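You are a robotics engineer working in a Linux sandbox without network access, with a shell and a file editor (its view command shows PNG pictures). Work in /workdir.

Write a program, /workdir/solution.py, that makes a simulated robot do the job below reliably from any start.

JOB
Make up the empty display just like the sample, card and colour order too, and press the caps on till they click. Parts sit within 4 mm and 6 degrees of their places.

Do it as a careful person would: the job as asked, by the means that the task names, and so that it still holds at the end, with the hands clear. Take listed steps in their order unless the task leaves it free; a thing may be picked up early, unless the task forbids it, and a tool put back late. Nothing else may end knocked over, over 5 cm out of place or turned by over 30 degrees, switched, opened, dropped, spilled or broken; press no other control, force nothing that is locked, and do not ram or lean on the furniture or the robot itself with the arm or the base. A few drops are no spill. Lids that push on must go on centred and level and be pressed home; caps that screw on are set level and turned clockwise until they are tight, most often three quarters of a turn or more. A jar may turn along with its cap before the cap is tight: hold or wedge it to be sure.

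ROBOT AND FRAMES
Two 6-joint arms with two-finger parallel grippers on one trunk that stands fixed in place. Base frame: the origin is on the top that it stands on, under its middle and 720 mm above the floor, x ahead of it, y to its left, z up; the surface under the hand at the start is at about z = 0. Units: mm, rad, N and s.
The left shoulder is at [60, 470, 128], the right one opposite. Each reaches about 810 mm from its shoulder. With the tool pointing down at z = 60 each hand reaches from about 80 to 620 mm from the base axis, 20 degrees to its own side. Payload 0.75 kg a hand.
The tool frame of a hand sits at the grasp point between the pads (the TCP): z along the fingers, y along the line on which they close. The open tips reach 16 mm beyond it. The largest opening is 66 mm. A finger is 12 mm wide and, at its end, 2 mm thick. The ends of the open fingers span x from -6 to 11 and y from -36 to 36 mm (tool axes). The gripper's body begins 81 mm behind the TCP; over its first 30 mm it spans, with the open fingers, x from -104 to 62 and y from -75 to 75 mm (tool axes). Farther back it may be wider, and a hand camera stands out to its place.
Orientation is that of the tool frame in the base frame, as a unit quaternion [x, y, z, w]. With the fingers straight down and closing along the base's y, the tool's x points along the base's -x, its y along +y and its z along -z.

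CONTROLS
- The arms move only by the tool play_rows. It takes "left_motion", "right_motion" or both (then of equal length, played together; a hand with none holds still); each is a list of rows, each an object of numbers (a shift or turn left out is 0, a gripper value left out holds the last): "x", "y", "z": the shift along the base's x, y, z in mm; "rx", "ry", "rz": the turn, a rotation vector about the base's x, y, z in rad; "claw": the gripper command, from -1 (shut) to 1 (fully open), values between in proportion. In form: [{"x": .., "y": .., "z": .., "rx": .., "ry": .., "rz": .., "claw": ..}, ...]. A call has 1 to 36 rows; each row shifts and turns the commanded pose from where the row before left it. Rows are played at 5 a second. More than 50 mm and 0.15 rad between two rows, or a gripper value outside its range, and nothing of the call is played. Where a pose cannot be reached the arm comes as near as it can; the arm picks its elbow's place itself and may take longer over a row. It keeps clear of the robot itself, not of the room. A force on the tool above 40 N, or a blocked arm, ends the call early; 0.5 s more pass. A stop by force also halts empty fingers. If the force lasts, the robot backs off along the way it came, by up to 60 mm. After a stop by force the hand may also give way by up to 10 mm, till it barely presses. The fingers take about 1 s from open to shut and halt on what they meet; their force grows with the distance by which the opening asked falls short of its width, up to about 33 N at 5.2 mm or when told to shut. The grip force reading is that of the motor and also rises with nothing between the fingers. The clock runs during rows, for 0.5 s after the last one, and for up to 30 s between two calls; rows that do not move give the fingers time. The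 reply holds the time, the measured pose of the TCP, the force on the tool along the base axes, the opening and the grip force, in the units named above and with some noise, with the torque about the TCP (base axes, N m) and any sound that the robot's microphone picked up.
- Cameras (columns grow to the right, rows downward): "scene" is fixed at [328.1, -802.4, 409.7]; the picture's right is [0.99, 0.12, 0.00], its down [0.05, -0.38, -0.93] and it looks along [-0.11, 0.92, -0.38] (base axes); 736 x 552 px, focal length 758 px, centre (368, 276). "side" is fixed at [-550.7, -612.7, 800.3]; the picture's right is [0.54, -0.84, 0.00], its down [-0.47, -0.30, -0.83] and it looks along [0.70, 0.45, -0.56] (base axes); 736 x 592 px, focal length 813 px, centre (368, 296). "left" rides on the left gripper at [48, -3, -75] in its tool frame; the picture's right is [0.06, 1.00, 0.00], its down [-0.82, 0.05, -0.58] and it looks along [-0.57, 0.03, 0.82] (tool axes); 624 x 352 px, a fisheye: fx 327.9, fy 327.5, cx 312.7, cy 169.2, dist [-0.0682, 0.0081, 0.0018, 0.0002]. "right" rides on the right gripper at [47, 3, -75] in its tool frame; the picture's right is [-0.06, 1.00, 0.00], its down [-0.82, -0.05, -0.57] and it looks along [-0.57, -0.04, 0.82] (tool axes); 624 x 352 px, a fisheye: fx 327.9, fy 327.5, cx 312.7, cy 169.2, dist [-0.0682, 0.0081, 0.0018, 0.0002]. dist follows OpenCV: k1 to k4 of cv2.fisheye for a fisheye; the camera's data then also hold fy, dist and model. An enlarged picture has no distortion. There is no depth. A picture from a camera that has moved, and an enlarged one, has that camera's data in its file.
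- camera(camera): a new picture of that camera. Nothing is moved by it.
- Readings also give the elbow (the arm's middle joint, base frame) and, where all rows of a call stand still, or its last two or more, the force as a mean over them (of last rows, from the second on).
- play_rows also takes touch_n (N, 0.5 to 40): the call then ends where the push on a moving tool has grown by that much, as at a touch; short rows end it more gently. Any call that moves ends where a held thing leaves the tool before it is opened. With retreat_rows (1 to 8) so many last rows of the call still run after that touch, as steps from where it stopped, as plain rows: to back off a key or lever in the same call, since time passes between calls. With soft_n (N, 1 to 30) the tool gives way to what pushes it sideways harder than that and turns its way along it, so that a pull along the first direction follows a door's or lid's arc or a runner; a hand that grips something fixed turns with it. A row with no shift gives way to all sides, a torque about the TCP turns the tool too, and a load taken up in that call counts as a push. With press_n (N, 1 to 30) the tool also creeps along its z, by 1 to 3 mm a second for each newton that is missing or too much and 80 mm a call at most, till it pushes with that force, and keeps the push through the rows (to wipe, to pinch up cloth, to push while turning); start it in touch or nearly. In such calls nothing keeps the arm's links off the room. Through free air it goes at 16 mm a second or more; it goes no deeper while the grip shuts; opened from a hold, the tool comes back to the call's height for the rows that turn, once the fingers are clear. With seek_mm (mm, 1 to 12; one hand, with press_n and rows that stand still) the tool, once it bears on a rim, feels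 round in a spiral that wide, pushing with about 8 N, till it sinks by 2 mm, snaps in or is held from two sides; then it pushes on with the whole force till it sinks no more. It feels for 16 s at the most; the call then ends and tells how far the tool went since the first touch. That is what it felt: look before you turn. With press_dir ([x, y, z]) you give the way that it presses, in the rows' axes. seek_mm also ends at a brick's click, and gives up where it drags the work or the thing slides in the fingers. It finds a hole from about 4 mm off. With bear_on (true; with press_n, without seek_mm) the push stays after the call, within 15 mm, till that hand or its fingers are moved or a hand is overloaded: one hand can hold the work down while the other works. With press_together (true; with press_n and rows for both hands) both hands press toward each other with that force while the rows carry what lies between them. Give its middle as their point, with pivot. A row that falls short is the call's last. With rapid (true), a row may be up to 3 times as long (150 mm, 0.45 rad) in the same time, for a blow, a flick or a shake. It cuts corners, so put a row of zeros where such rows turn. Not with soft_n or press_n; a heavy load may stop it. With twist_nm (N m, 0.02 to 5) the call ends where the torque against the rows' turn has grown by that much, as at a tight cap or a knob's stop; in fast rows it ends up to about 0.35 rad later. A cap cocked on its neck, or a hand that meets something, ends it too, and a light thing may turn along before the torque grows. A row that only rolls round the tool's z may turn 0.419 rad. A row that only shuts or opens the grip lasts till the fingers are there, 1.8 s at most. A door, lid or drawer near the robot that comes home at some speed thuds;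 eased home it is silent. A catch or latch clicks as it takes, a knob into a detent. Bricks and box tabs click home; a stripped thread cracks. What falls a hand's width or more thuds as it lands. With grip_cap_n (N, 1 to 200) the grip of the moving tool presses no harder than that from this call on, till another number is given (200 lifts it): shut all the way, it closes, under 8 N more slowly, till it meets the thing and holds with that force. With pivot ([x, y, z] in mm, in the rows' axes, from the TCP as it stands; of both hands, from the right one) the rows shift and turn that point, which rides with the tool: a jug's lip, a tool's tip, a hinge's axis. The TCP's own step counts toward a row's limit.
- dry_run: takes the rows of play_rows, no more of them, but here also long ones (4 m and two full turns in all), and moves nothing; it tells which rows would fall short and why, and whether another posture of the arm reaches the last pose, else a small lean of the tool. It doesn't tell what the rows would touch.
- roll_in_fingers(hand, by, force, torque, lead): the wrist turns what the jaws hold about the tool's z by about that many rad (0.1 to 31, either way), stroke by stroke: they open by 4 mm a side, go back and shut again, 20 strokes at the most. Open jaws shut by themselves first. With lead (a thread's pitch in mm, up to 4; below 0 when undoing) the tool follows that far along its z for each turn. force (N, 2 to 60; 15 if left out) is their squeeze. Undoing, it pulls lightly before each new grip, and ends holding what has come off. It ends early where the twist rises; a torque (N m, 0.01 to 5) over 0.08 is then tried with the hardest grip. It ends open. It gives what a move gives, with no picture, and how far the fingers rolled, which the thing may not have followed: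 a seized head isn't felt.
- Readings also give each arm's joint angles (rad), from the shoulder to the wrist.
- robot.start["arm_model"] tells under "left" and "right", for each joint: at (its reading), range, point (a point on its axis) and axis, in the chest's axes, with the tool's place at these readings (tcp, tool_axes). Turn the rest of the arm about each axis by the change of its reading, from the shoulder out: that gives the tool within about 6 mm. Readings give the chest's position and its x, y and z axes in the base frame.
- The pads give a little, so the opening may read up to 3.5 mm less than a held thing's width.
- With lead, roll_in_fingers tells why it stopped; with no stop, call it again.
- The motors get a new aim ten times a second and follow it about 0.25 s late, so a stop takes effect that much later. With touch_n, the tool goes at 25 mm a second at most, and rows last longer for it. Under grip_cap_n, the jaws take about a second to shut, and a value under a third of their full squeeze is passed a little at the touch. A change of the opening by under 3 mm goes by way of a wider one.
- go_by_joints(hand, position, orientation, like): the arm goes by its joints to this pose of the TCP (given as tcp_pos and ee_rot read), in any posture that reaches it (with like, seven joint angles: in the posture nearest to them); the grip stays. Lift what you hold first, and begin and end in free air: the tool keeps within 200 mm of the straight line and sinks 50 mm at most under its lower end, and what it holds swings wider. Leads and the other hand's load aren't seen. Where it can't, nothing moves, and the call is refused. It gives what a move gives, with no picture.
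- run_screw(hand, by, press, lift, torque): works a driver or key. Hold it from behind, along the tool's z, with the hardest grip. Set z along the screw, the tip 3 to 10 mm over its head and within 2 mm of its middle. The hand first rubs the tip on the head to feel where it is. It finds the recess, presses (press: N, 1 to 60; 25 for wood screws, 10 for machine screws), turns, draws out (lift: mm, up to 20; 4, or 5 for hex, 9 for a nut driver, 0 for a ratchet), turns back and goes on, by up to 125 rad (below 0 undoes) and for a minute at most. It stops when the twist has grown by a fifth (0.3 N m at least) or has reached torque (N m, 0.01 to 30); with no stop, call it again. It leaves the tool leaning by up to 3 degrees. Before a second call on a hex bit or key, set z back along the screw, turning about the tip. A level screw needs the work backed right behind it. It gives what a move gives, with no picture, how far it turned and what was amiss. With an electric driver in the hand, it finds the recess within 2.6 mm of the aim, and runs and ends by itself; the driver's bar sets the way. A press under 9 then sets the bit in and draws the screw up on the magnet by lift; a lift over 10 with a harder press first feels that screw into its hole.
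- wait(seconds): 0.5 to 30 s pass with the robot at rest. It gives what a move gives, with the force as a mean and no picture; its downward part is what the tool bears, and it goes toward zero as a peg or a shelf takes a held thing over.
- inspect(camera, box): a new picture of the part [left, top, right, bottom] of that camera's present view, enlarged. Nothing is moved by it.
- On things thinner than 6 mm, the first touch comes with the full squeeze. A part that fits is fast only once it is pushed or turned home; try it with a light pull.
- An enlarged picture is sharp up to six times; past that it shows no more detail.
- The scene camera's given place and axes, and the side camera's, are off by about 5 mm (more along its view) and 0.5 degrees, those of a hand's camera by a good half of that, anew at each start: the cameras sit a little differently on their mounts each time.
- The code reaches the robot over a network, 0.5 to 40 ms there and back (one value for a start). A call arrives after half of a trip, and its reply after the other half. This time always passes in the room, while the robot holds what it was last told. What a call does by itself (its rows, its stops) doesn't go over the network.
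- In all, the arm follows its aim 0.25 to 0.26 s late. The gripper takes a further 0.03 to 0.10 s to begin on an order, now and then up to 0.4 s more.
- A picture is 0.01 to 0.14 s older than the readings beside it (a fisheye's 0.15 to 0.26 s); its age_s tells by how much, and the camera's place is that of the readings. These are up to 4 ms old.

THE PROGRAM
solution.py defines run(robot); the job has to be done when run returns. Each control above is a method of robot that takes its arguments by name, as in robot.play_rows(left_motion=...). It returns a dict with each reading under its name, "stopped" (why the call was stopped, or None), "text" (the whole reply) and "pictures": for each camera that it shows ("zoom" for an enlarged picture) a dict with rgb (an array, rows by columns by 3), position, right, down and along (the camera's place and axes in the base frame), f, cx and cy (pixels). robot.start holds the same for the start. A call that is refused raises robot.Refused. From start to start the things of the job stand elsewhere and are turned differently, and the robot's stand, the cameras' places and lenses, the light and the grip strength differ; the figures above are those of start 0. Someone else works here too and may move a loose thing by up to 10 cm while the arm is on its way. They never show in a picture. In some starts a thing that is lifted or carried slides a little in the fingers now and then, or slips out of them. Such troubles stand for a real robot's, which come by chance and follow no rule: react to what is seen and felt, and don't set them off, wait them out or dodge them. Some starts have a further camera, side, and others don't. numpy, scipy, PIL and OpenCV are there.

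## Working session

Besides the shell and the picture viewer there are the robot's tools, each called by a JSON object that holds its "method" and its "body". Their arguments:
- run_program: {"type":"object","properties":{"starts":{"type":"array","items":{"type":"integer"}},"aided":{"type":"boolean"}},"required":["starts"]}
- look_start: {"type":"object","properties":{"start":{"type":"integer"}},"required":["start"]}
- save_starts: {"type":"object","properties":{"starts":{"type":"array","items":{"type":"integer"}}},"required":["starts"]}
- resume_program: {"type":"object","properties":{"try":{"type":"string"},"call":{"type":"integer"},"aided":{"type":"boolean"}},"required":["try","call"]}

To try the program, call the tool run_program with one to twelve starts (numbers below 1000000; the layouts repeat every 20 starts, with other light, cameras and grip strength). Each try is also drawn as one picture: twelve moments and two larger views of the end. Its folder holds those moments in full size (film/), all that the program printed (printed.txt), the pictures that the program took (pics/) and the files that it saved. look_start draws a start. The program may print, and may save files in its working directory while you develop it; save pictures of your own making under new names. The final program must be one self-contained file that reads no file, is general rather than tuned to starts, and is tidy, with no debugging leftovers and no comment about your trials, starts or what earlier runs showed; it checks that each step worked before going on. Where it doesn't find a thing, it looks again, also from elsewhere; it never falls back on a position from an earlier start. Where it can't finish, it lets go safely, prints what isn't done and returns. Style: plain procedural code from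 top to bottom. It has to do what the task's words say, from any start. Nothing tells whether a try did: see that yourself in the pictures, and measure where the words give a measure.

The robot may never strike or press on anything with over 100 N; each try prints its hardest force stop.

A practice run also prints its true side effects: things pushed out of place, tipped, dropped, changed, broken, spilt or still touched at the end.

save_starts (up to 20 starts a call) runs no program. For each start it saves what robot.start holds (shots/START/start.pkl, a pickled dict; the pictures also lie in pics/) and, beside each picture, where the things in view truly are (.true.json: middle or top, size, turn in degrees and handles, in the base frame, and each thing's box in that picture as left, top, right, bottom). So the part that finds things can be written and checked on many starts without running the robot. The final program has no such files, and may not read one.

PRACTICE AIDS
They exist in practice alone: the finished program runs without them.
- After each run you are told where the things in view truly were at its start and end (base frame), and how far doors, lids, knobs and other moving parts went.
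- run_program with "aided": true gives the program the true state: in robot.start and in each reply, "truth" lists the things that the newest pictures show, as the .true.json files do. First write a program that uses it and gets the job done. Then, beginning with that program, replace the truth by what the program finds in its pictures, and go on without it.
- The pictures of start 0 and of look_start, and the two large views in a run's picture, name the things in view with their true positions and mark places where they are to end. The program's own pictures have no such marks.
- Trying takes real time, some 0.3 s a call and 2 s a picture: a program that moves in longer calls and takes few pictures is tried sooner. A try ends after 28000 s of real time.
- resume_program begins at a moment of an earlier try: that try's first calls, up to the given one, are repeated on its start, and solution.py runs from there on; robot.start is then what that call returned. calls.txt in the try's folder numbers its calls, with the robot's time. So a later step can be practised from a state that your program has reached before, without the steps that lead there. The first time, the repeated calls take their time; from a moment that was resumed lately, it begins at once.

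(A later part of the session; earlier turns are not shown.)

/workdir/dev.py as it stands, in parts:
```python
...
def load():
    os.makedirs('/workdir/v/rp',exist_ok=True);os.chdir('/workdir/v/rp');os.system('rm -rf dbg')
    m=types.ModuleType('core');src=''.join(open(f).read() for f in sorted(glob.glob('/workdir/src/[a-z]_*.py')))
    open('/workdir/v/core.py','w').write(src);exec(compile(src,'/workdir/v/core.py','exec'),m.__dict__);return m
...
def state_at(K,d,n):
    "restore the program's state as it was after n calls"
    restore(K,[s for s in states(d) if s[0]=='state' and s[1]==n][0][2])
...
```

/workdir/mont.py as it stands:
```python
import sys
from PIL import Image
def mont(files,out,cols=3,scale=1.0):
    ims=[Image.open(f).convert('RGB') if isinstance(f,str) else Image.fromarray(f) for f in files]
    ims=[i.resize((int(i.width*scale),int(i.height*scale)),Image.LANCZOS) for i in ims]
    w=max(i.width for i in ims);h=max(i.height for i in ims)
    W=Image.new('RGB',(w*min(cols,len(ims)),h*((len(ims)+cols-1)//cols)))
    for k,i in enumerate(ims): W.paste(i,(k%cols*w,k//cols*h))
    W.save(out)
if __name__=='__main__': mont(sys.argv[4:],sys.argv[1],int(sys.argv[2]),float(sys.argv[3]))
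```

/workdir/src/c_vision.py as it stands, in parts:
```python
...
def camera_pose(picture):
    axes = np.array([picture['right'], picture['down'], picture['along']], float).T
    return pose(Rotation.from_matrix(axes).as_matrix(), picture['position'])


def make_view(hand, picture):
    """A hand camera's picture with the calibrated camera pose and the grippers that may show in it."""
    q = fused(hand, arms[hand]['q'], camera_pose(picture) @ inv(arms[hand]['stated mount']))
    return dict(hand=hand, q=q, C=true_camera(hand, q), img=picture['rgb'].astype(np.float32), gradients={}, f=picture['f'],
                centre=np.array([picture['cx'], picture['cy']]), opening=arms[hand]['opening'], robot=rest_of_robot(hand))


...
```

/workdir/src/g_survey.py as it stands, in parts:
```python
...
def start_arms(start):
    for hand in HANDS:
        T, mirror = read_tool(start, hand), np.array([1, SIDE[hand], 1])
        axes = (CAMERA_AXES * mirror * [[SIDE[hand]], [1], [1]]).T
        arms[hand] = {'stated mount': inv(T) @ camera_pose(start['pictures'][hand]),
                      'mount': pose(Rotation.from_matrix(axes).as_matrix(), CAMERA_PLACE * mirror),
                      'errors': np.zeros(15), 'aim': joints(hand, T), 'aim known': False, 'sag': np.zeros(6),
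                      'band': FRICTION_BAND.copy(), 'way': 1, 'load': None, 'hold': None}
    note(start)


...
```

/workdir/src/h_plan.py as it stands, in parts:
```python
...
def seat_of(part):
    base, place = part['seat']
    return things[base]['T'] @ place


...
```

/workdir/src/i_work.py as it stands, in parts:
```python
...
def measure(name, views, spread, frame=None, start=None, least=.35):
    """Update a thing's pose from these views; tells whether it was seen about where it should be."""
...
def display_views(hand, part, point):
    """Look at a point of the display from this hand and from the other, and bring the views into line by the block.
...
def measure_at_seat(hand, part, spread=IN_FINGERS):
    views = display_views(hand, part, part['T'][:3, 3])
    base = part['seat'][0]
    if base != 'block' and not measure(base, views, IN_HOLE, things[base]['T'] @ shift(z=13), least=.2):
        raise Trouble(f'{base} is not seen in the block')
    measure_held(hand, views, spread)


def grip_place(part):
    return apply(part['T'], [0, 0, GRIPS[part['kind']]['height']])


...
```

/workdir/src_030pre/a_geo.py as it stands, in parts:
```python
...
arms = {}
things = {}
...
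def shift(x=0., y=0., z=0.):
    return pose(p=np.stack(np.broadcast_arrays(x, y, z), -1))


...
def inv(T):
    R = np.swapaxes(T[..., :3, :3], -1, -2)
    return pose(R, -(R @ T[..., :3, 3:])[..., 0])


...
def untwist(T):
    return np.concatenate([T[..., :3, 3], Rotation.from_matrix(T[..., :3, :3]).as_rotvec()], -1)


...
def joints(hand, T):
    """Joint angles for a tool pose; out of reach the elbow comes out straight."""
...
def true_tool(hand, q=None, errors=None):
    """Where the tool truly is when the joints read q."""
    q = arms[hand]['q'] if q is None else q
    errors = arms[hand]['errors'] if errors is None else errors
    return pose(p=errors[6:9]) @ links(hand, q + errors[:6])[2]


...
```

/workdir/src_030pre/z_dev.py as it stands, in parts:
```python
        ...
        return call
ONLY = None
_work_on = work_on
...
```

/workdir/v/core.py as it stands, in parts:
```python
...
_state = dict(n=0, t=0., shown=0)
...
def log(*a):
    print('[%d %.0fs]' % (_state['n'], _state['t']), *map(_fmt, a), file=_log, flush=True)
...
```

View /tmp/m.png

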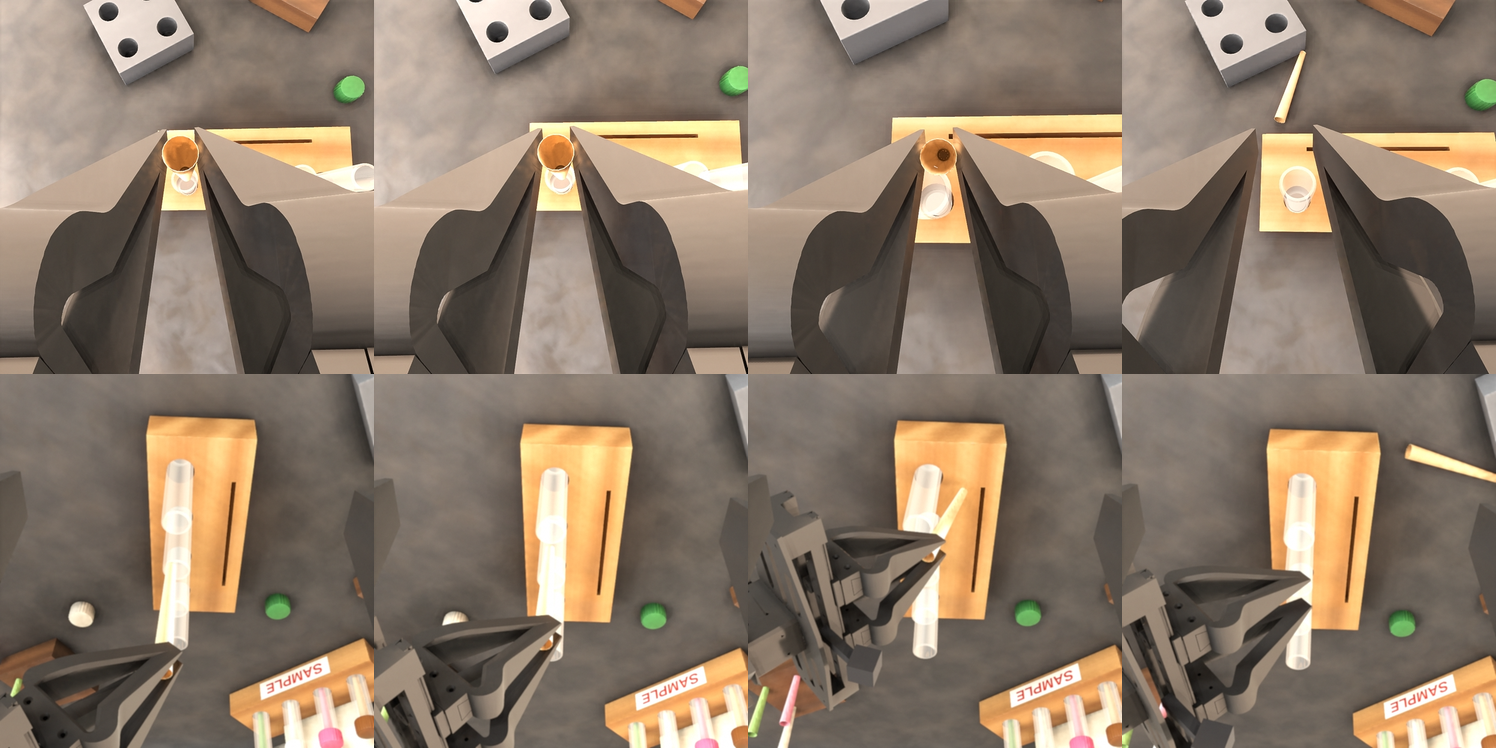

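```bash
cd /workdir && sed -i "s/^ONLY = None/ONLY = ('tube', 'cone')/" src/z_dev.py && python3 build.py && cat snap.py && ls t3*.py | tr '\n' ' ' && head -50 t39.py && head -40 dev.py
```

```text
1870 lines
"snap.py SRC RUN...: replay runs with the source dir SRC and dump the inputs of every close-up fit"
import sys,copy,dev
from dev import *
src=sys.argv[1]
g=glob.glob; dev.glob.glob=lambda p:g(p.replace('/src/','/'+src+'/'))
os.makedirs('/workdir/v/snap',exist_ok=True)
for d in sys.argv[2:]:
    K=load();K.SHOW=lambda *a,**k:None;out=[];f0=K.fit;imgs={};keep=[]
    def fit(thing,views,spread,frame=None,start=None):
        r=f0(thing,views,spread,frame,start)
        if 'seat' in K.things.get('card',{}):
            vs=[]
            for v in views:
                keep.append(v['img']) if id(v['img']) not in imgs else 0
                vs.append(dict(v,img=imgs.setdefault(id(v['img']),v['img'].astype(np.uint8)),gradients={},C=v['C'].copy()))
            out.append(dict(n=K._state['n'],name=thing['name'],views=vs,spread=spread,frame=frame,start=start,things=copy.deepcopy(K.things),arms=copy.deepcopy(K.arms),res=r,by=sys._getframe(1).f_code.co_name+'/'+sys._getframe(2).f_code.co_name))
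        return r
    K.fit=fit;replay(K,d);pickle.dump(out,open(f'/workdir/v/snap/{d}.pkl','wb'));print(d,len(out),K._state['n'])
t3.py t30.py t31.py t32.py t33.py t34.py t35.py t36.py t37.py t38.py t39.py from dev import *
K=load()
for d,a,b in(('027_start36106',446,452),('029_start36106',510,516)):
    R=list(replies(d));S={s[1]:s[2] for s in states(d) if s[0]=='state' and a-1<=s[1]<=b}
    for n in range(a+1,b+1):
        name,k,r=R[n]
        if name!='play_rows' or 'left_motion' not in k: print(n,name,list(k)[:1]);continue
        restore(K,S[n-1]);T=K.true_tool('left');out=[]
        for row in k['left_motion']:
            T=K.pose(K.Rotation.from_rotvec([row['rx'],row['ry'],row['rz']]).as_matrix()@T[:3,:3],T[:3,3]+[row['x'],row['y'],row['z']])
            X=K.apply(T@K.arms['left']['hold'],K.thing_balls(K.things['card'])[:,:3])
            g=min((K.distance(s,K.apply(K.inv(t['T']),X)).min(),nm) for nm,t in K.things.items() if nm!='card' for s in K.solids(t))
            out.append('%s%.0f'%(g[1][:2],g[0]))
        print(n,r['left_opening'],r['left_grip_force'],r['left_ft_force'],' '.join(out))
"offline helpers: K=load(); replay(K,'runs/NNN') re-runs the program on the logged replies"
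import glob,pickle,sys,os,types,numpy as np,cv2,time
sys.path.insert(0,'/workdir')
from mont import mont
def load():
    os.makedirs('/workdir/v/rp',exist_ok=True);os.chdir('/workdir/v/rp');os.system('rm -rf dbg')
    m=types.ModuleType('core');src=''.join(open(f).read() for f in sorted(glob.glob('/workdir/src/[a-z]_*.py')))
    open('/workdir/v/core.py','w').write(src);exec(compile(src,'/workdir/v/core.py','exec'),m.__dict__);return m
class End(BaseException): pass
class Replay:
    replay=1;Refused=KeyError
    def __init__(s,d,upto=10**9): s.f=open(f'/workdir/runs/{d}/replies.pkl','rb');s.start=pickle.load(s.f);s.n=0;s.upto=upto
    def __getattr__(s,name):
        def call(**k):
            if s.n>=s.upto: raise End
            try: n,kk,r=pickle.load(s.f)
            except EOFError: raise End
            s.n+=1
            if n!=name: print('replay diverged at',s.n,name,n);raise End
            return r
        return call
def replay(K,d,upto=10**9):
    try: K.run(Replay(d,upto))
    except End: pass
def replies(d):
    f=open(f'/workdir/runs/{d}/replies.pkl','rb');yield 'start',{},pickle.load(f)
    while True:
        try: yield pickle.load(f)
        except EOFError: return
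def states(d):
    f=open(f'/workdir/runs/{d}/states.pkl','rb')
    while True:
        try: yield pickle.load(f)
        except EOFError: return
def restore(K,snap):
    for store,new in zip((K.arms,K.things,K.job),snap): store.clear();store.update(new)
    for t in K.things.values(): t['shapes']=K.shapes_of(t['kind'],t['colour'])
def state_at(K,d,n):
    "restore the program's state as it was after n calls"
    restore(K,[s for s in states(d) if s[0]=='state' and s[1]==n][0][2])
```

{"method": "run_program", "body": {"starts": [61010,60202], "aided": true}}

```text
start 61010: the program ran to its end; ended at 776 s after 456 calls; force stops 0; side effects: none; picture: runs/031_start61010/film.png
truly, at the start (base frame, mm): display block middle [320.0, 115.0, 17.0], turned -44.0 degrees; header card middle [504.0, 256.0, 79.0], turned -77.0 degrees; clear tube middle [337.0, 356.0, 52.0], turned -106.0 degrees; brown cone middle [408.0, -175.0, 48.0], turned -103.0 degrees; clear tube middle [323.0, 308.0, 52.0], turned -106.0 degrees; pink cone middle [360.0, -163.0, 48.0], turned -103.0 degrees; clear tube middle [385.0, 342.0, 52.0], turned -106.0 degrees; white cone middle [397.0, -223.0, 48.0], turned -103.0 degrees; clear tube middle [371.0, 294.0, 52.0], turned -106.0 degrees; green cone middle [348.0, -212.0, 48.0], turned -103.0 degrees; brown cap middle [157.0, -133.0, 8.0], turned -99.0 degrees; pink cap middle [290.0, -219.0, 8.0], turned -174.0 degrees; white cap middle [333.0, -74.0, 8.0], turned -171.0 degrees; green cap middle [468.0, 101.0, 8.0], turned -85.0 degrees; cone rack middle [378.0, -193.0, 14.0], turned -103.0 degrees; tube rack middle [354.0, 325.0, 15.0], turned -106.0 degrees
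truly, at the end (base frame, mm): display block middle [320.0, 115.0, 17.0], turned -44.0 degrees; header card middle [504.0, 256.0, 79.0], turned -77.0 degrees; clear tube middle [325.0, 87.0, 55.0], turned -144.0 degrees; brown cone middle [260.0, 151.0, 54.0], turned -162.0 degrees; clear tube middle [259.0, 151.0, 55.0], turned -139.0 degrees; pink cone middle [293.0, 119.0, 54.0], turned 152.0 degrees; clear tube middle [359.0, 55.0, 55.0], turned -168.0 degrees; white cone middle [325.0, 88.0, 54.0], turned 151.0 degrees; clear tube middle [292.0, 119.0, 55.0], turned -104.0 degrees; green cone middle [359.0, 56.0, 54.0], turned 159.0 degrees; brown cap middle [157.0, -133.0, 8.0], turned -99.0 degrees; pink cap middle [290.0, -219.0, 8.0], turned -174.0 degrees; white cap middle [333.0, -74.0, 8.0], turned -171.0 degrees; green cap middle [468.0, 101.0, 8.0], turned -85.0 degrees; tube rack middle [352.0, 326.0, 15.0], turned -106.0 degrees
Looking again: the white cone does not sit in its place.
Looking again: the white cone is not found.
Looking again: the white cone is not found.
Not in place: brown cap, pink cap, white cap, green cap, card.

start 60202: the program ran to its end; ended at 624 s after 371 calls; force stops 0; side effects: none; picture: runs/031_start60202/film.png
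truly, at the start (base frame, mm): display block middle [222.0, -4.0, 17.0], turned -52.0 degrees; header card middle [444.0, 163.0, 79.0], turned -70.0 degrees; clear tube middle [188.0, 260.0, 52.0], turned -123.0 degrees; brown cone middle [294.0, -261.0, 48.0], turned -73.0 degrees; clear tube middle [161.0, 218.0, 52.0], turned -123.0 degrees; pink cone middle [246.0, -276.0, 48.0], turned -73.0 degrees; clear tube middle [230.0, 233.0, 52.0], turned -123.0 degrees; white cone middle [309.0, -309.0, 48.0], turned -73.0 degrees; clear tube middle [203.0, 191.0, 52.0], turned -123.0 degrees; green cone middle [261.0, -323.0, 48.0], turned -73.0 degrees; brown cap middle [373.0, -158.0, 8.0], turned -20.0 degrees; pink cap middle [296.0, -163.0, 8.0], turned -107.0 degrees; white cap middle [421.0, -148.0, 8.0], turned -91.0 degrees; green cap middle [80.0, -84.0, 8.0], turned -90.0 degrees; cone rack middle [277.0, -292.0, 14.0], turned -73.0 degrees; card holder middle [442.0, 163.0, 12.0], turned -70.0 degrees
truly, at the end (base frame, mm): display block middle [222.0, -4.0, 17.0], turned -52.0 degrees; header card middle [444.0, 163.0, 79.0], turned -70.0 degrees; clear tube middle [224.0, -32.0, 55.0], turned 74.0 degrees; brown cone middle [167.0, 40.0, 54.0], turned 85.0 degrees; clear tube middle [167.0, 40.0, 55.0], turned -116.0 degrees; pink cone middle [196.0, 4.0, 54.0], turned 91.0 degrees; clear tube middle [253.0, -68.0, 55.0], turned 8.0 degrees; white cone middle [225.0, -32.0, 54.0], turned 88.0 degrees; clear tube middle [195.0, 4.0, 55.0], turned -110.0 degrees; green cone middle [253.0, -67.0, 54.0], turned 69.0 degrees; brown cap middle [373.0, -158.0, 8.0], turned -20.0 degrees; pink cap middle [296.0, -163.0, 8.0], turned -107.0 degrees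; white cap middle [421.0, -148.0, 8.0], turned -91.0 degrees; green cap middle [80.0, -84.0, 8.0], turned -90.0 degrees; cone rack middle [277.0, -293.0, 14.0], turned -73.0 degrees; tube rack middle [192.0, 229.0, 15.0], turned -123.0 degrees
Looking again: the pink cone does not sit in its place.
Not in place: brown cap, pink cap, white cap, green cap, card.
```

```bash
cd /workdir && awk '/PLAN brown cone/{p=1} p' runs/031_start61010/log.txt | grep -v 'settle\|TEXT' | cut -c1-190 | head -150
```

```text
[190 305s] PLAN brown cone 0.54 0.54 right 40.00 [-2.64 -6.54 83.52]
[193 313s]   fit cone rack 1.00 98 [-0.71 -1.15 -0.61 -0.01  0.01  0.17]
[193 313s]   fit brown cone 0.91 32 [-0.04 -0.   -0.02 -0.11  0.38  0.  ]
[196 316s]   fit brown cone 0.68 44 [-0.   -0.02 -0.05 -0.16  0.44 -0.  ]
[199 322s] gripped brown cone 9.90
[203 331s] watch left 1.90 [180.  50.  45.] 380.00
[206 338s]   block right 0.78 27 [-2.85 -0.41  0.06 -0.1   0.02 -0.27]
[206 338s]   block left 0.81 598 [-1.57  1.37 -0.56 -0.01  0.17 -0.15]
[206 338s]   fit tube 1 0.86 110 [ 0.07 -0.07 -0.05  0.23  0.03  0.  ]
[206 338s]   held brown cone 0.84 75 [-0.39 -0.26 -0.39  0.78 -0.25  0.  ]
[210 342s]   block right 0.78 27 [-2.4  -1.57  0.07 -0.08 -0.14 -0.15]
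[210 342s]   block left 0.79 599 [ 0.04  0.33 -0.39 -0.01  0.05  0.13]
[210 342s]   fit tube 1 0.88 94 [ 0.06 -0.12  0.03 -0.27 -0.03  0.  ]
[210 342s]   held brown cone 0.71 66 [ 0.07  0.3  -0.   -0.07  0.04 -0.  ]
[212 344s] going in [-0.11  0.15 95.12  0.13  0.02  0.07]
[213 346s] going in [-0.59  0.48 75.29  0.11  0.09  0.15]
[214 348s] going in [ 0.37  0.   58.07  0.07 -0.07  0.01]
[215 349s] TRUECONE brown cone [ 2.  1. 38.] 2.24 (12.00 12.00 84.00)
[215 349s] going in [-0.07  0.26 38.15 -0.17  0.02  0.12]
[216 350s] TRUECONE brown cone [ 3.  0. 28.] 3.00 (12.00 12.00 84.00)
[216 350s] going in [ 0.59 -0.17 28.6  -0.04 -0.22 -0.21]
[218 350s]   block right 0.85 59 [-1.11 -1.65 -0.13 -0.08 -0.19 -0.13]
[218 350s]   block left 0.77 308 [ 1.14  0.9   0.74 -0.03  0.12  0.06]
[218 350s]   fit brown cone 0.86 84 [ 0.43  0.39  0.2  -0.3   0.06 -0.  ]
[219 352s] TRUECONE brown cone [ 1. -1. 25.] 1.41 (12.00 12.00 84.00)
[220 353s] TRUECONE brown cone [ 0. -1. 26.] 1.00 (12.00 12.00 84.00)
[221 354s] TRUECONE brown cone [ 1.  0. -1.] 1.00 (12.00 12.00 84.00)
[226 359s]   block right 0.83 106 [-0.2  -0.39  0.96  0.01  0.04 -0.02]
[226 359s]   block left 0.75 487 [ 1.51  1.78 -0.31  0.05  0.02  0.12]
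[226 359s]   fit brown cone 0.84 89 [ 0.15 -0.1  -0.05 -0.69  0.1   0.  ]
[226 359s] SITS brown cone [ 0.23  0.41 -0.06] 0.70
[226 359s] PLAN pink cone 0.47 0.47 right 40.00 [-1.71 -6.85 83.52]
[228 363s]   fit cone rack 1.00 96 [ 1.18  0.39 -0.39  0.01 -0.   -0.21]
[228 363s]   fit pink cone 0.88 34 [ 0.02 -0.03  0.03 -0.3   0.02  0.  ]
[231 366s]   fit pink cone 0.95 44 [-0.01 -0.02  0.02 -0.08 -0.03  0.  ]
[234 372s] gripped pink cone 10.00
[239 389s] watch left 1.43 [135.  50. 315.] 380.00
[242 392s]   block right 0.85 26 [ 0.    0.05 -0.31 -0.01 -0.04 -0.07]
[242 392s]   block left 0.84 479 [ 1.36  0.85 -0.91  0.03  0.07  0.05]
[242 392s]   fit tube 2 0.77 108 [ 0.01  0.01 -0.1   0.07 -0.31 -0.  ]
[242 392s]   held pink cone 0.89 74 [-0.23  0.02  0.28  0.2   0.03 -0.  ]
[246 396s]   block right 0.79 34 [-1.29 -0.87  0.07 -0.04 -0.1  -0.11]
[246 396s]   block left 0.84 476 [ 0.11  0.08 -0.07  0.02 -0.04 -0.03]
[246 396s]   fit tube 2 0.77 93 [-0.03  0.02  0.01  0.05  0.11  0.  ]
[246 396s]   wider 0.67 66 ()
[246 396s]   held pink cone 0.67 66 [ 0.06  0.13  0.19  0.06 -0.02  0.  ]
[247 397s] going in [-0.85 -0.06 95.93 -0.13  0.07  0.29]
[248 399s] going in [ 0.51 -0.26 72.64 -0.15 -0.09 -0.08]
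[249 400s] going in [ 0.67  0.83 54.66  0.22 -0.07 -0.19]
[250 402s] TRUECONE pink cone [ 1.  0. 35.] 1.00 (12.00 12.00 84.00)
[250 402s] going in [-0.61  0.5  36.47  0.19  0.09  0.04]
[251 403s] TRUECONE pink cone [ 0.  0. 26.] 0.00 (12.00 12.00 84.00)
[251 403s] going in [-0.6  -0.65 28.17 -0.04  0.06  0.19]
[252 403s] TRUECONE pink cone [ 0. -1. 26.] 1.00 (12.00 12.00 84.00)
[253 403s]   block right 0.96 227 [-0.9  -0.38  0.15 -0.08 -0.06 -0.12]
[253 403s]   block left 0.84 417 [ 0.81  0.16 -0.11  0.11  0.09  0.12]
[253 403s]   fit pink cone 0.75 76 [-0.27 -0.2   0.14  0.06  0.08  0.  ]
[254 405s] TRUECONE pink cone [ 0.  0. 23.] 0.00 (12.00 12.00 84.00)
[255 406s] TRUECONE pink cone [ 0.  0. 25.] 0.00 (12.00 12.00 84.00)
[257 408s] TRUECONE pink cone [ 1.  0. -1.] 1.00 (12.00 12.00 84.00)
[262 413s]   block right 0.76 150 [-0.26 -0.23  0.74  0.03 -0.01 -0.06]
[262 413s]   block left 0.86 459 [ 0.89  0.48 -0.99  0.07  0.11  0.18]
[262 413s]   fit pink cone 0.76 86 [ 0.18 -0.1  -0.19 -0.33  0.37 -0.  ]
[262 413s] SITS pink cone [ 0.45  0.15 -0.19] 0.50
[262 413s] PLAN white cone 0.32 0.32 right 30.00 [-0.64 -6.13 84.68]
[264 422s]   fit cone rack 1.00 135 [-0.16  0.53 -0.04  0.    0.02  0.24]
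[264 422s]   fit white cone 1.00 28 [-0.   -0.    0.05 -0.03  0.05  0.  ]
[267 425s]   fit white cone 0.60 35 [ 0.01  0.01  0.05  0.14 -0.14 -0.  ]
[269 430s] gripped white cone 10.00
[276 446s]   block right 0.98 141 [-0.16 -0.32 -0.03 -0.01  0.    0.08]
[276 446s]   block left 0.85 479 [ 0.83  0.77 -1.17  0.11  0.14  0.11]
[276 446s]   fit tube 3 0.66 106 [ 0.04 -0.09 -0.12 -0.07 -0.44  0.  ]
[276 446s]   held white cone 0.80 88 [ 0.05 -0.78  1.21 -0.48  0.04  0.  ]
[280 449s]   block right 0.92 184 [ 0.25  0.1  -0.32 -0.    0.   -0.02]
[280 449s]   block left 0.83 485 [ 0.6   0.61 -0.95  0.1   0.15  0.12]
[280 449s]   fit tube 3 0.72 93 [-0.02 -0.08  0.01 -0.05  0.08 -0.  ]
[280 449s]   held white cone 0.82 77 [ 0.04 -0.03  0.4  -0.04 -0.01  0.  ]
[285 456s] going in [ 0.44 -0.67 96.4  -0.13 -0.04 -0.04]
[286 457s] going in [-0.58  0.24 75.62 -0.04  0.05  0.14]
[287 459s] going in [-0.63  0.42 56.9   0.23  0.16  0.04]
[288 460s] TRUECONE white cone [-2. -1. 36.] 2.24 (12.00 12.00 84.00)
[288 460s] going in [-0.91 -1.5  39.04  0.13  0.36  0.01]
[289 462s] TRUECONE white cone [-1. -2. 24.] 2.24 (12.00 12.00 84.00)
[289 462s] going in [ 1.05 -1.89 26.55 -0.71 -0.37 -0.07]
[291 462s]   block right 1.00 289 [ 0.01  0.2  -0.1   0.02  0.01  0.03]
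[291 462s]   block left 0.85 451 [ 0.57  0.31 -0.83  0.03  0.12  0.07]
[291 462s]   fit white cone 0.58 50 [-0.28 -0.49 -0.03  0.09 -0.02 -0.  ]
[292 463s] TRUECONE white cone [ 0.  1. 26.] 1.00 (12.00 12.00 84.00)
[293 464s] TRUECONE white cone [ 0.  1. 24.] 1.00 (12.00 12.00 84.00)
[295 467s] TRUECONE white cone [ 1.  1. -1.] 1.41 (12.00 12.00 84.00)
[296 468s] TRUECONE white cone [ 0.  1. -1.] 1.00 (12.00 12.00 84.00)
[300 471s]   block right 0.97 307 [-0.07 -0.29  0.12 -0.03 -0.04 -0.01]
[300 471s]   block left 0.85 479 [ 0.67  0.83 -0.78  0.11  0.21  0.1 ]
[300 471s]   fit white cone 0.27 77 [ 0.07 -0.09  0.29  0.21  0.15 -0.  ]
[300 471s] TROUBLE the white cone does not sit in its place
[338 550s]   fit block 0.61 938 [ 0.6  -0.15  1.84  0.01  0.02  0.06]
[338 550s]   fit cone rack 0.70 349 [-0.82 -0.42 -0.39  0.02 -0.06 -0.33]
[338 550s]   fit holder 0.74 245 [-0.06  0.86 -0.21 -0.01 -0.   -0.01]
[338 550s]   fit tube rack 0.71 624 [-0.71  1.39 -0.45  0.02 -0.01 -0.22]
[338 550s]   fit brown cap 0.84 131 [ 0.2  -0.21 -0.17  0.19 -0.01 -0.  ]
[338 550s]   fit pink cap 0.97 124 [ 0.55  0.48 -0.1   0.09  0.07  0.  ]
[338 550s]   fit white cap 0.91 124 [-0.11  0.6  -0.14  0.11 -0.19 -0.  ]
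[338 550s]   fit green cap 0.86 117 [ 0.35 -0.2  -0.16  0.02  0.24  0.  ]
[338 550s] watch left 4.20 [105.  50. 135.] 300.00
[341 558s]   fit block 0.80 639 [ 1.96 -1.45 -1.19  0.04 -0.16  0.09]
[341 558s]   fit white cone 0.22 63 [-0.36 -0.74  0.29  1.37 -0.62 -0.  ]
[341 558s] watch right 2.17 [240.  50. 225.] 300.00
[344 563s]   fit cone rack 0.99 200 [ 0.91  1.6   1.54  0.02  0.05 -0.32]
[344 563s]   fit white cone 0.05 63 [-0.06 -0.16 -0.03  0.24 -0.1   0.  ]
[344 563s] LOST white cone False
[344 563s] TROUBLE the white cone is not found
[376 624s]   fit block 0.64 933 [-2.33  0.54  0.32 -0.01  0.19 -0.12]
[376 624s]   fit cone rack 0.89 380 [-1.14  0.09  0.28 -0.02 -0.02 -0.06]
[376 624s]   fit holder 0.79 242 [-0.3   0.15 -0.11 -0.   -0.01 -0.21]
[376 624s]   fit tube rack 0.73 637 [ 0.25 -0.27  0.89  0.01  0.04 -0.15]
[376 624s]   fit brown cap 0.92 132 [-0.26  0.13 -0.14 -0.   -0.   -0.  ]
[376 624s]   fit pink cap 0.93 132 [-0.39 -0.03 -0.01 -0.   -0.   -0.  ]
[376 624s]   fit white cap 0.93 127 [ 0.28 -0.2   0.11  0.   -0.    0.  ]
[376 624s]   fit green cap 0.91 117 [ 0.04 -0.12  0.04  0.    0.    0.  ]
[376 624s] watch left 4.29 [ 75.  38. 135.] 300.00
[379 633s]   fit block 0.78 606 [ 2.36 -0.65  0.44 -0.01 -0.28  0.1 ]
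[379 633s]   fit white cone 0.16 70 [-0.66 -0.33 -0.06  0.65 -1.23 -0.  ]
[379 633s] watch right 2.23 [270.  38. 225.] 300.00
[382 640s]   fit cone rack 0.98 219 [ 0.97 -0.1  -0.09  0.03 -0.02  0.18]
[382 640s]   fit white cone 0.03 71 [ 0.01 -0.04 -0.    0.07  0.01 -0.  ]
[382 640s] LOST white cone False
[382 640s] TROUBLE the white cone is not found
[414 702s]   fit block 0.73 974 [-2.41  0.92  0.04 -0.03  0.25 -0.08]
[414 702s]   fit cone rack 0.84 378 [-1.3  -0.81  0.23 -0.05  0.05 -0.12]
[414 702s]   fit holder 0.80 273 [ 0.24 -0.84 -0.12  0.01  0.02  0.16]
[414 702s]   fit tube rack 0.79 537 [ 0.01 -0.49  0.74  0.01 -0.02  0.08]
[414 702s]   fit brown cap 0.84 143 [ 0.34  0.04 -0.03  0.    0.    0.  ]
[414 702s]   fit pink cap 0.91 139 [-0.26 -0.24 -0.18  0.    0.   -0.  ]
[414 702s]   fit white cap 0.92 137 [ 0.92 -0.4   0.17  0.    0.   -0.  ]
[414 702s]   fit green cap 0.90 129 [ 0.62  0.02 -0.2  -0.   -0.   -0.  ]
[414 702s] watch left 4.32 [150.  50. 180.] 300.00
[417 710s]   fit block 0.75 614 [ 2.4  -0.03 -1.45  0.15 -0.05  0.21]
[417 710s]   fit white cone 0.45 62 [-0.11  0.56  0.26 -0.52 -0.09 -0.  ]
[417 710s] SITS white cone [-0.17  0.94  0.26] 0.53
[417 710s] PLAN green cone 0.23 0.23 right 30.00 [ 1.07 -6.07 84.68]
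[419 713s]   fit cone rack 1.00 99 [ 0.92  0.26 -1.3   0.01 -0.02 -0.13]
[419 713s]   fit green cone 0.93 29 [ 0.    0.01 -0.03  0.13 -0.01  0.  ]
[422 716s]   fit green cone 0.97 35 [ 0.02 -0.   -0.03 -0.06 -0.2   0.  ]
[425 722s] gripped green cone 9.80
[429 732s] watch left 1.65 [180.  50.  45.] 300.00
[432 739s]   block right 0.86 262 [-2.49  0.95  0.25 -0.14  0.03 -0.25]
[432 739s]   block left 0.77 520 [ 1.68  1.17 -0.51  0.2   0.33 -0.07]
[432 739s]   fit tube 4 0.94 93 [-0.05 -0.03 -0.08 -0.13 -0.01 -0.  ]
[432 739s]   held green cone 0.75 85 [ 0.51 -0.41  0.57 -0.43 -0.12 -0.  ]
[436 743s]   block right 0.89 272 [ 0.28  0.09 -0.98 -0.   -0.02 -0.02]
```

```bash
cd /workdir && ls runs/031_start61010/dbg | awk -F_ '$1>=193 && $1<=226' | tr '\n' ' '; python3 - <<'EOF'
from PIL import Image
import numpy as np
from mont import mont
P='runs/030_start61010/pics/%d_zoom.png'
print([Image.open(P%k).size for k in (216,227,228,232,233,240,241)])
a=[np.array(Image.open(P%k).convert('RGB').crop((200,160,420,380)).resize((500,500),Image.LANCZOS)) for k in (227,232,240)]
b=[np.array(Image.open(P%k).convert('RGB').crop(c).resize((500,500),Image.LANCZOS)) for k,c in ((228,(150,240,430,520)),(233,(150,220,430,500)),(241,(170,120,450,400)))]
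mont(a+b,'/tmp/m.png',3)
EOF
```

```text
0193_071_conerack.jpg 0193_072_browncone.jpg 0196_073_browncone.jpg 0206_074_block.jpg 0206_075_block.jpg 0206_076_tube1.jpg 0206_077_browncone.jpg 0210_078_block.jpg 0210_079_block.jpg 0210_080_tube1.jpg 0210_081_browncone.jpg 0218_082_block.jpg 0218_083_block.jpg 0218_084_browncone.jpg 0218_085_browncone.jpg 0226_086_block.jpg 0226_087_block.jpg 0226_088_browncone.jpg 0226_089_browncone.jpg [(624, 624), (624, 624), (624, 624), (624, 624), (624, 624), (624, 624), (624, 624)]
```

View /tmp/m.png

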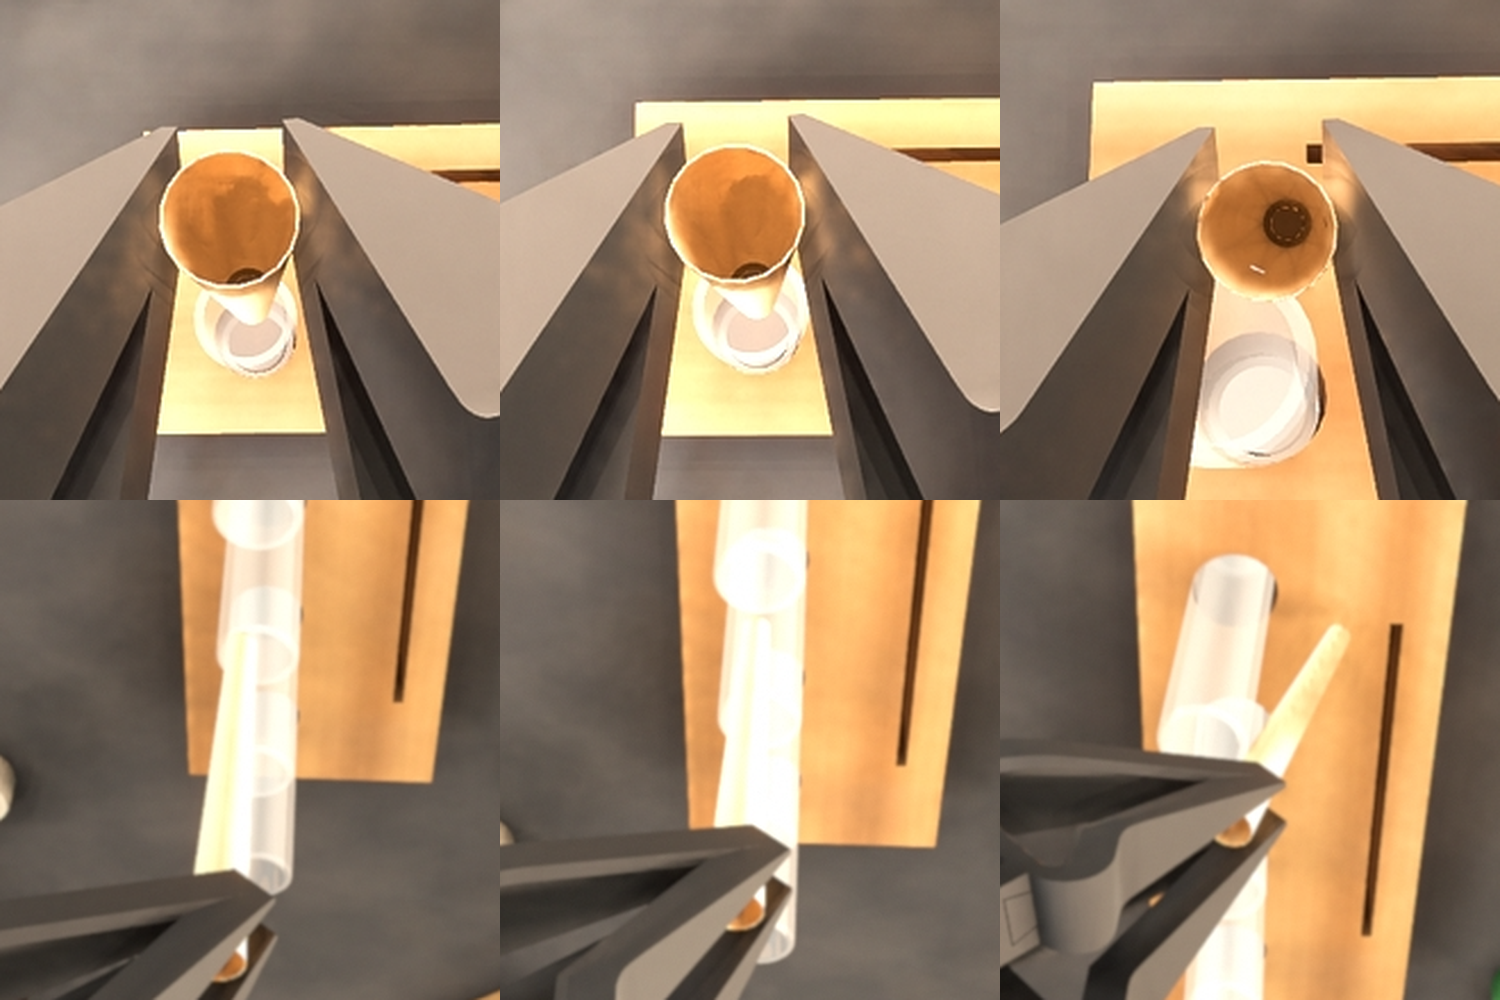

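```bash
cd /workdir && cat > t40.py <<'EOF'
from dev import *
import json
from PIL import Image
K=load()
state_at(K,'031_start61010',204)
P='/workdir/runs/030_start61010/pics/%d_zoom'
def pic(k):
    d=json.load(open(P%k+'.json'));d['rgb']=np.array(Image.open(P%k+'.png').convert('RGB'));return d
def setq(hand,p): K.arms[hand]['q']=K.joints(hand,K.camera_pose(p)@K.inv(K.arms[hand]['stated mount']))
cone=K.things['brown cone'];print(K.arms['right']['load'],K.arms['right']['opening'],K.untwist(K.arms['right']['hold']))
for n,(a,b),sp in ((1,(227,228),1),(2,(232,233),.5),(3,(240,241),0)):
    pa,pb=pic(a),pic(b);setq('right',pa);setq('left',pb);K._state['n']=n
    cone['T']=K.true_tool('right')@K.arms['right']['hold']
    K.look_at=lambda hand,*r:K.make_view(hand,pa if hand=='right' else pb)
    if sp: K.measure_at_seat('right',cone,np.array(K.IN_FINGERS)*sp)
    else:
        v=K.display_views('right',cone,K.grip_place(cone));K.measure(cone['name'],v,K.IN_TUBE,cone['T']@K.shift(z=42),least=.5)
    K.log('cone v seat',K.untwist(K.inv(K.seat_of(cone)@cone['spin'])@cone['T'])*np.repeat([1,57.3],3))
print(open('log.txt').read());print(sorted(os.listdir('dbg')))
mont(sorted(glob.glob('dbg/*cone.jpg')),'/tmp/m.png',3,.8)
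EOF
export OMP_NUM_THREADS=1 OPENBLAS_NUM_THREADS=1; python3 t40.py
```

```text
brown cone 9.9 [-47.02  -0.19  67.85   2.19   1.47   0.8 ]
[1 0s]   block right 0.72 29 [-1.74  0.14 -0.28 -0.1   0.02 -0.09]
[1 0s]   block left 0.85 464 [-1.02 -1.84  0.29 -0.03 -0.04 -0.13]
[1 0s]   fit tube 1 0.74 116 [ 0.05 -0.2  -0.13 -0.01 -0.6   0.  ]
[1 0s]   wider 0.66 76 ()
[1 0s]   held brown cone 0.66 76 [-1.2  -1.87 -1.34  0.54 -0.1  -0.01]
[1 0s] cone v seat [ -0.96  -0.72 128.21   1.6    0.8  -47.89]
[2 0s]   block right 0.79 29 [-1.09  1.75 -0.61 -0.08  0.05 -0.14]
[2 0s]   block left 0.84 450 [ 0.15  0.55  0.08 -0.03  0.03  0.06]
[2 0s]   fit tube 1 0.59 97 [ 0.01 -0.12 -0.   -0.09 -0.1  -0.  ]
[2 0s]   wider 0.16 68 ((0.49 88) (0.53 62) (0.53 66) (0.52 67) (0.25 76) (0.51 72))
[2 0s]   held brown cone 0.49 88 [ 1.42  3.81  3.05 -1.63  0.68 -0.  ]
[2 0s] cone v seat [  3.2    2.08 105.63  -0.48   1.49 -47.64]
[3 0s]   block right 0.81 48 [-1.34  1.4  -0.82 -0.07  0.02 -0.17]
[3 0s]   block left 0.84 407 [ 1.32 -1.07  0.63  0.18 -0.01  0.21]
[3 0s]   fit brown cone 0.16 98 [-0.84 -1.87 -0.3   0.05 -0.01 -0.  ]
[3 0s] cone v seat [ 16.99   1.83  30.22   4.79  -4.45 -47.49]

['0001_001_block.jpg', '0001_002_block.jpg', '0001_003_tube1.jpg', '0001_004_browncone.jpg', '0002_005_block.jpg', '0002_006_block.jpg', '0002_007_tube1.jpg', '0002_008_browncone.jpg', '0003_009_block.jpg', '0003_010_block.jpg', '0003_011_browncone.jpg', '0003_012_browncone.jpg']
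```

View /tmp/m.png

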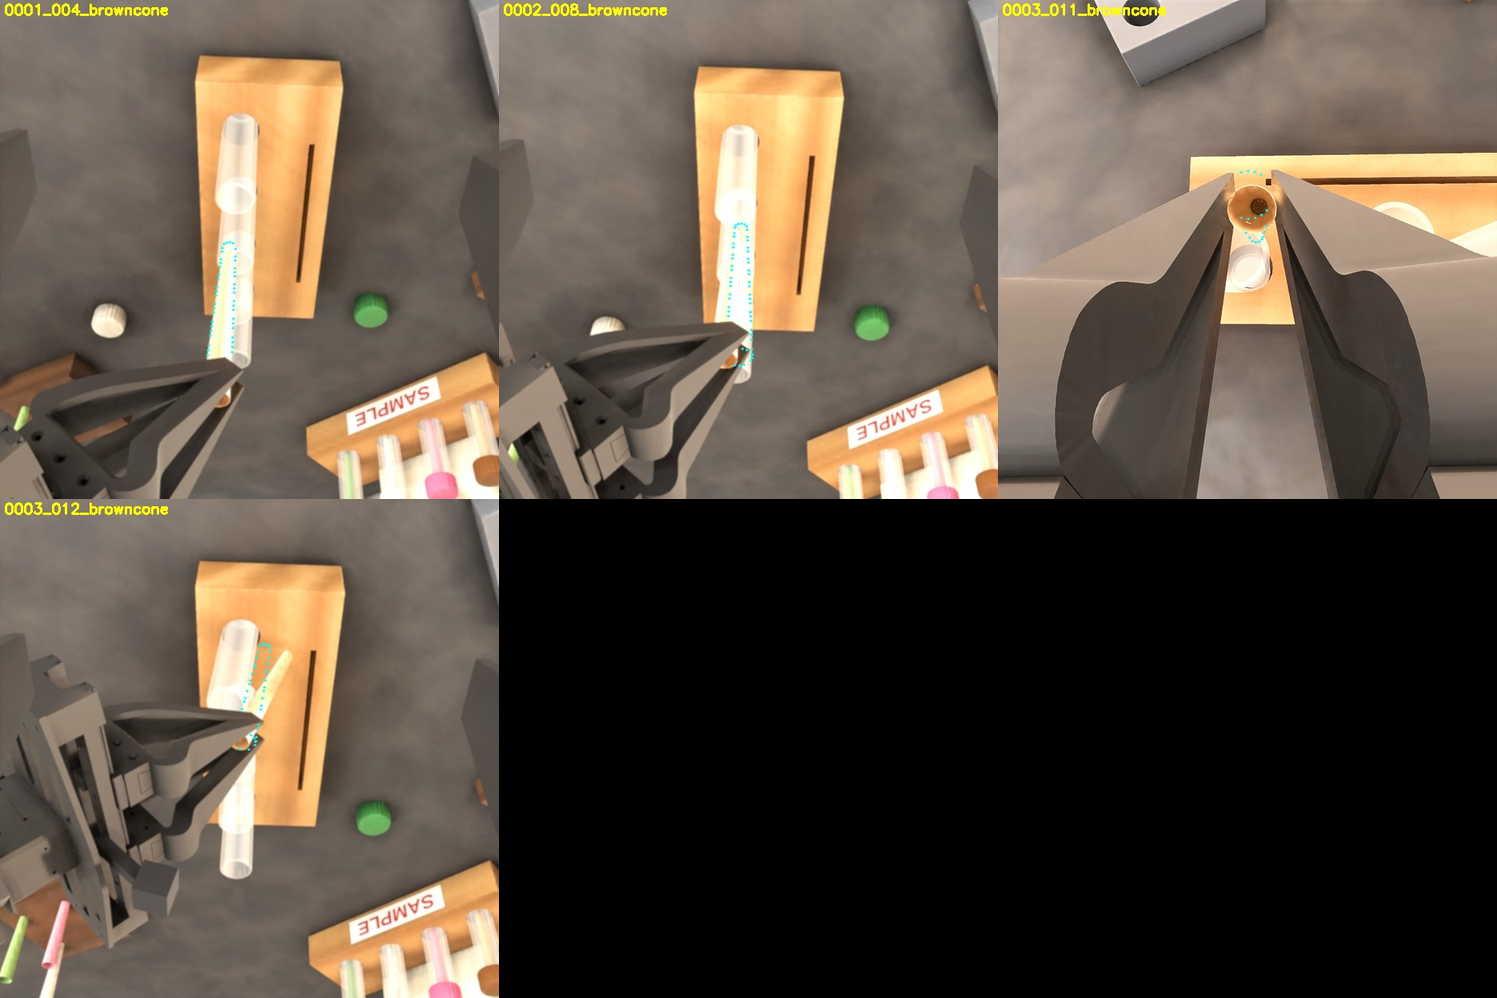

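```bash
cd /workdir && python3 mont.py /tmp/m.png 4 0.6 runs/031_start61010/dbg/0291*cone.jpg runs/031_start61010/dbg/0300*cone.jpg runs/031_start61010/dbg/0341*cone.jpg runs/031_start61010/dbg/0379*cone.jpg runs/031_start61010/dbg/0417*cone.jpg; grep -n -B4 -A12 TROUBLE runs/031_start60202/log.txt | grep -v 'settle\|TEXT' | cut -c1-150; ls -d runs/0{25,26,27,28,29}* | wc -l; ls runs/029_start36106; du -sh runs; df -h /workdir | tail -1
```

```text
195-[257 429s] TRUECONE pink cone [ 1.  0. -1.] 1.00 (12.00 12.00 84.00)
196-[262 433s]   block right 0.93 400 [-0.35  0.06  0.76  0.05 -0.09 -0.02]
197-[262 433s]   block left 0.87 509 [-0.36  0.87  0.5   0.13  0.18 -0.17]
198-[262 433s]   fit pink cone 0.39 90 [-0.03 -0.09  0.4   0.01 -0.    0.  ]
199:[262 433s] TROUBLE the pink cone does not sit in its place
200-[300 511s]   fit block 0.79 932 [ 0.05  0.38  0.54 -0.13  0.12 -0.01]
201-[300 511s]   fit cone rack 0.91 323 [ 0.24 -0.53 -0.07  0.01  0.02 -0.11]
202-[300 511s]   fit holder 0.65 278 [-0.25 -0.13  0.29  0.    0.01 -0.01]
203-[300 511s]   fit tube rack 0.85 710 [-0.13  2.08  0.45 -0.01  0.    0.64]
204-[300 511s]   fit brown cap 0.93 125 [-0.19  0.85 -0.29  0.12 -0.03 -0.  ]
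205-[300 511s]   fit pink cap 0.97 128 [ 0.13  0.78 -0.14  0.14 -0.03 -0.  ]
206-[300 511s]   fit white cap 0.80 123 [-0.68  0.59 -0.34 -0.16  0.01 -0.  ]
207-[300 511s]   fit green cap 0.96 116 [-0.47  0.43 -0.06  0.06 -0.17 -0.  ]
208-[300 511s] watch left 4.25 [105.  50. 180.] 300.00
209-[303 520s]   fit block 0.90 592 [-0.66 -0.95 -0.87  0.1   0.13 -0.3 ]
210-[303 520s]   fit pink cone 0.89 63 [ 0.22  0.4   0.09 -0.14  0.15  0.  ]
211-[303 520s] SITS pink cone [0.32 0.51 0.09] 0.21
52
calls.txt
dbg
film
film.png
log.txt
pics
printed.txt
replies.pkl
solution.py
states.pkl
30G	runs
/dev/vda        252G   33G   49G  40% /
```

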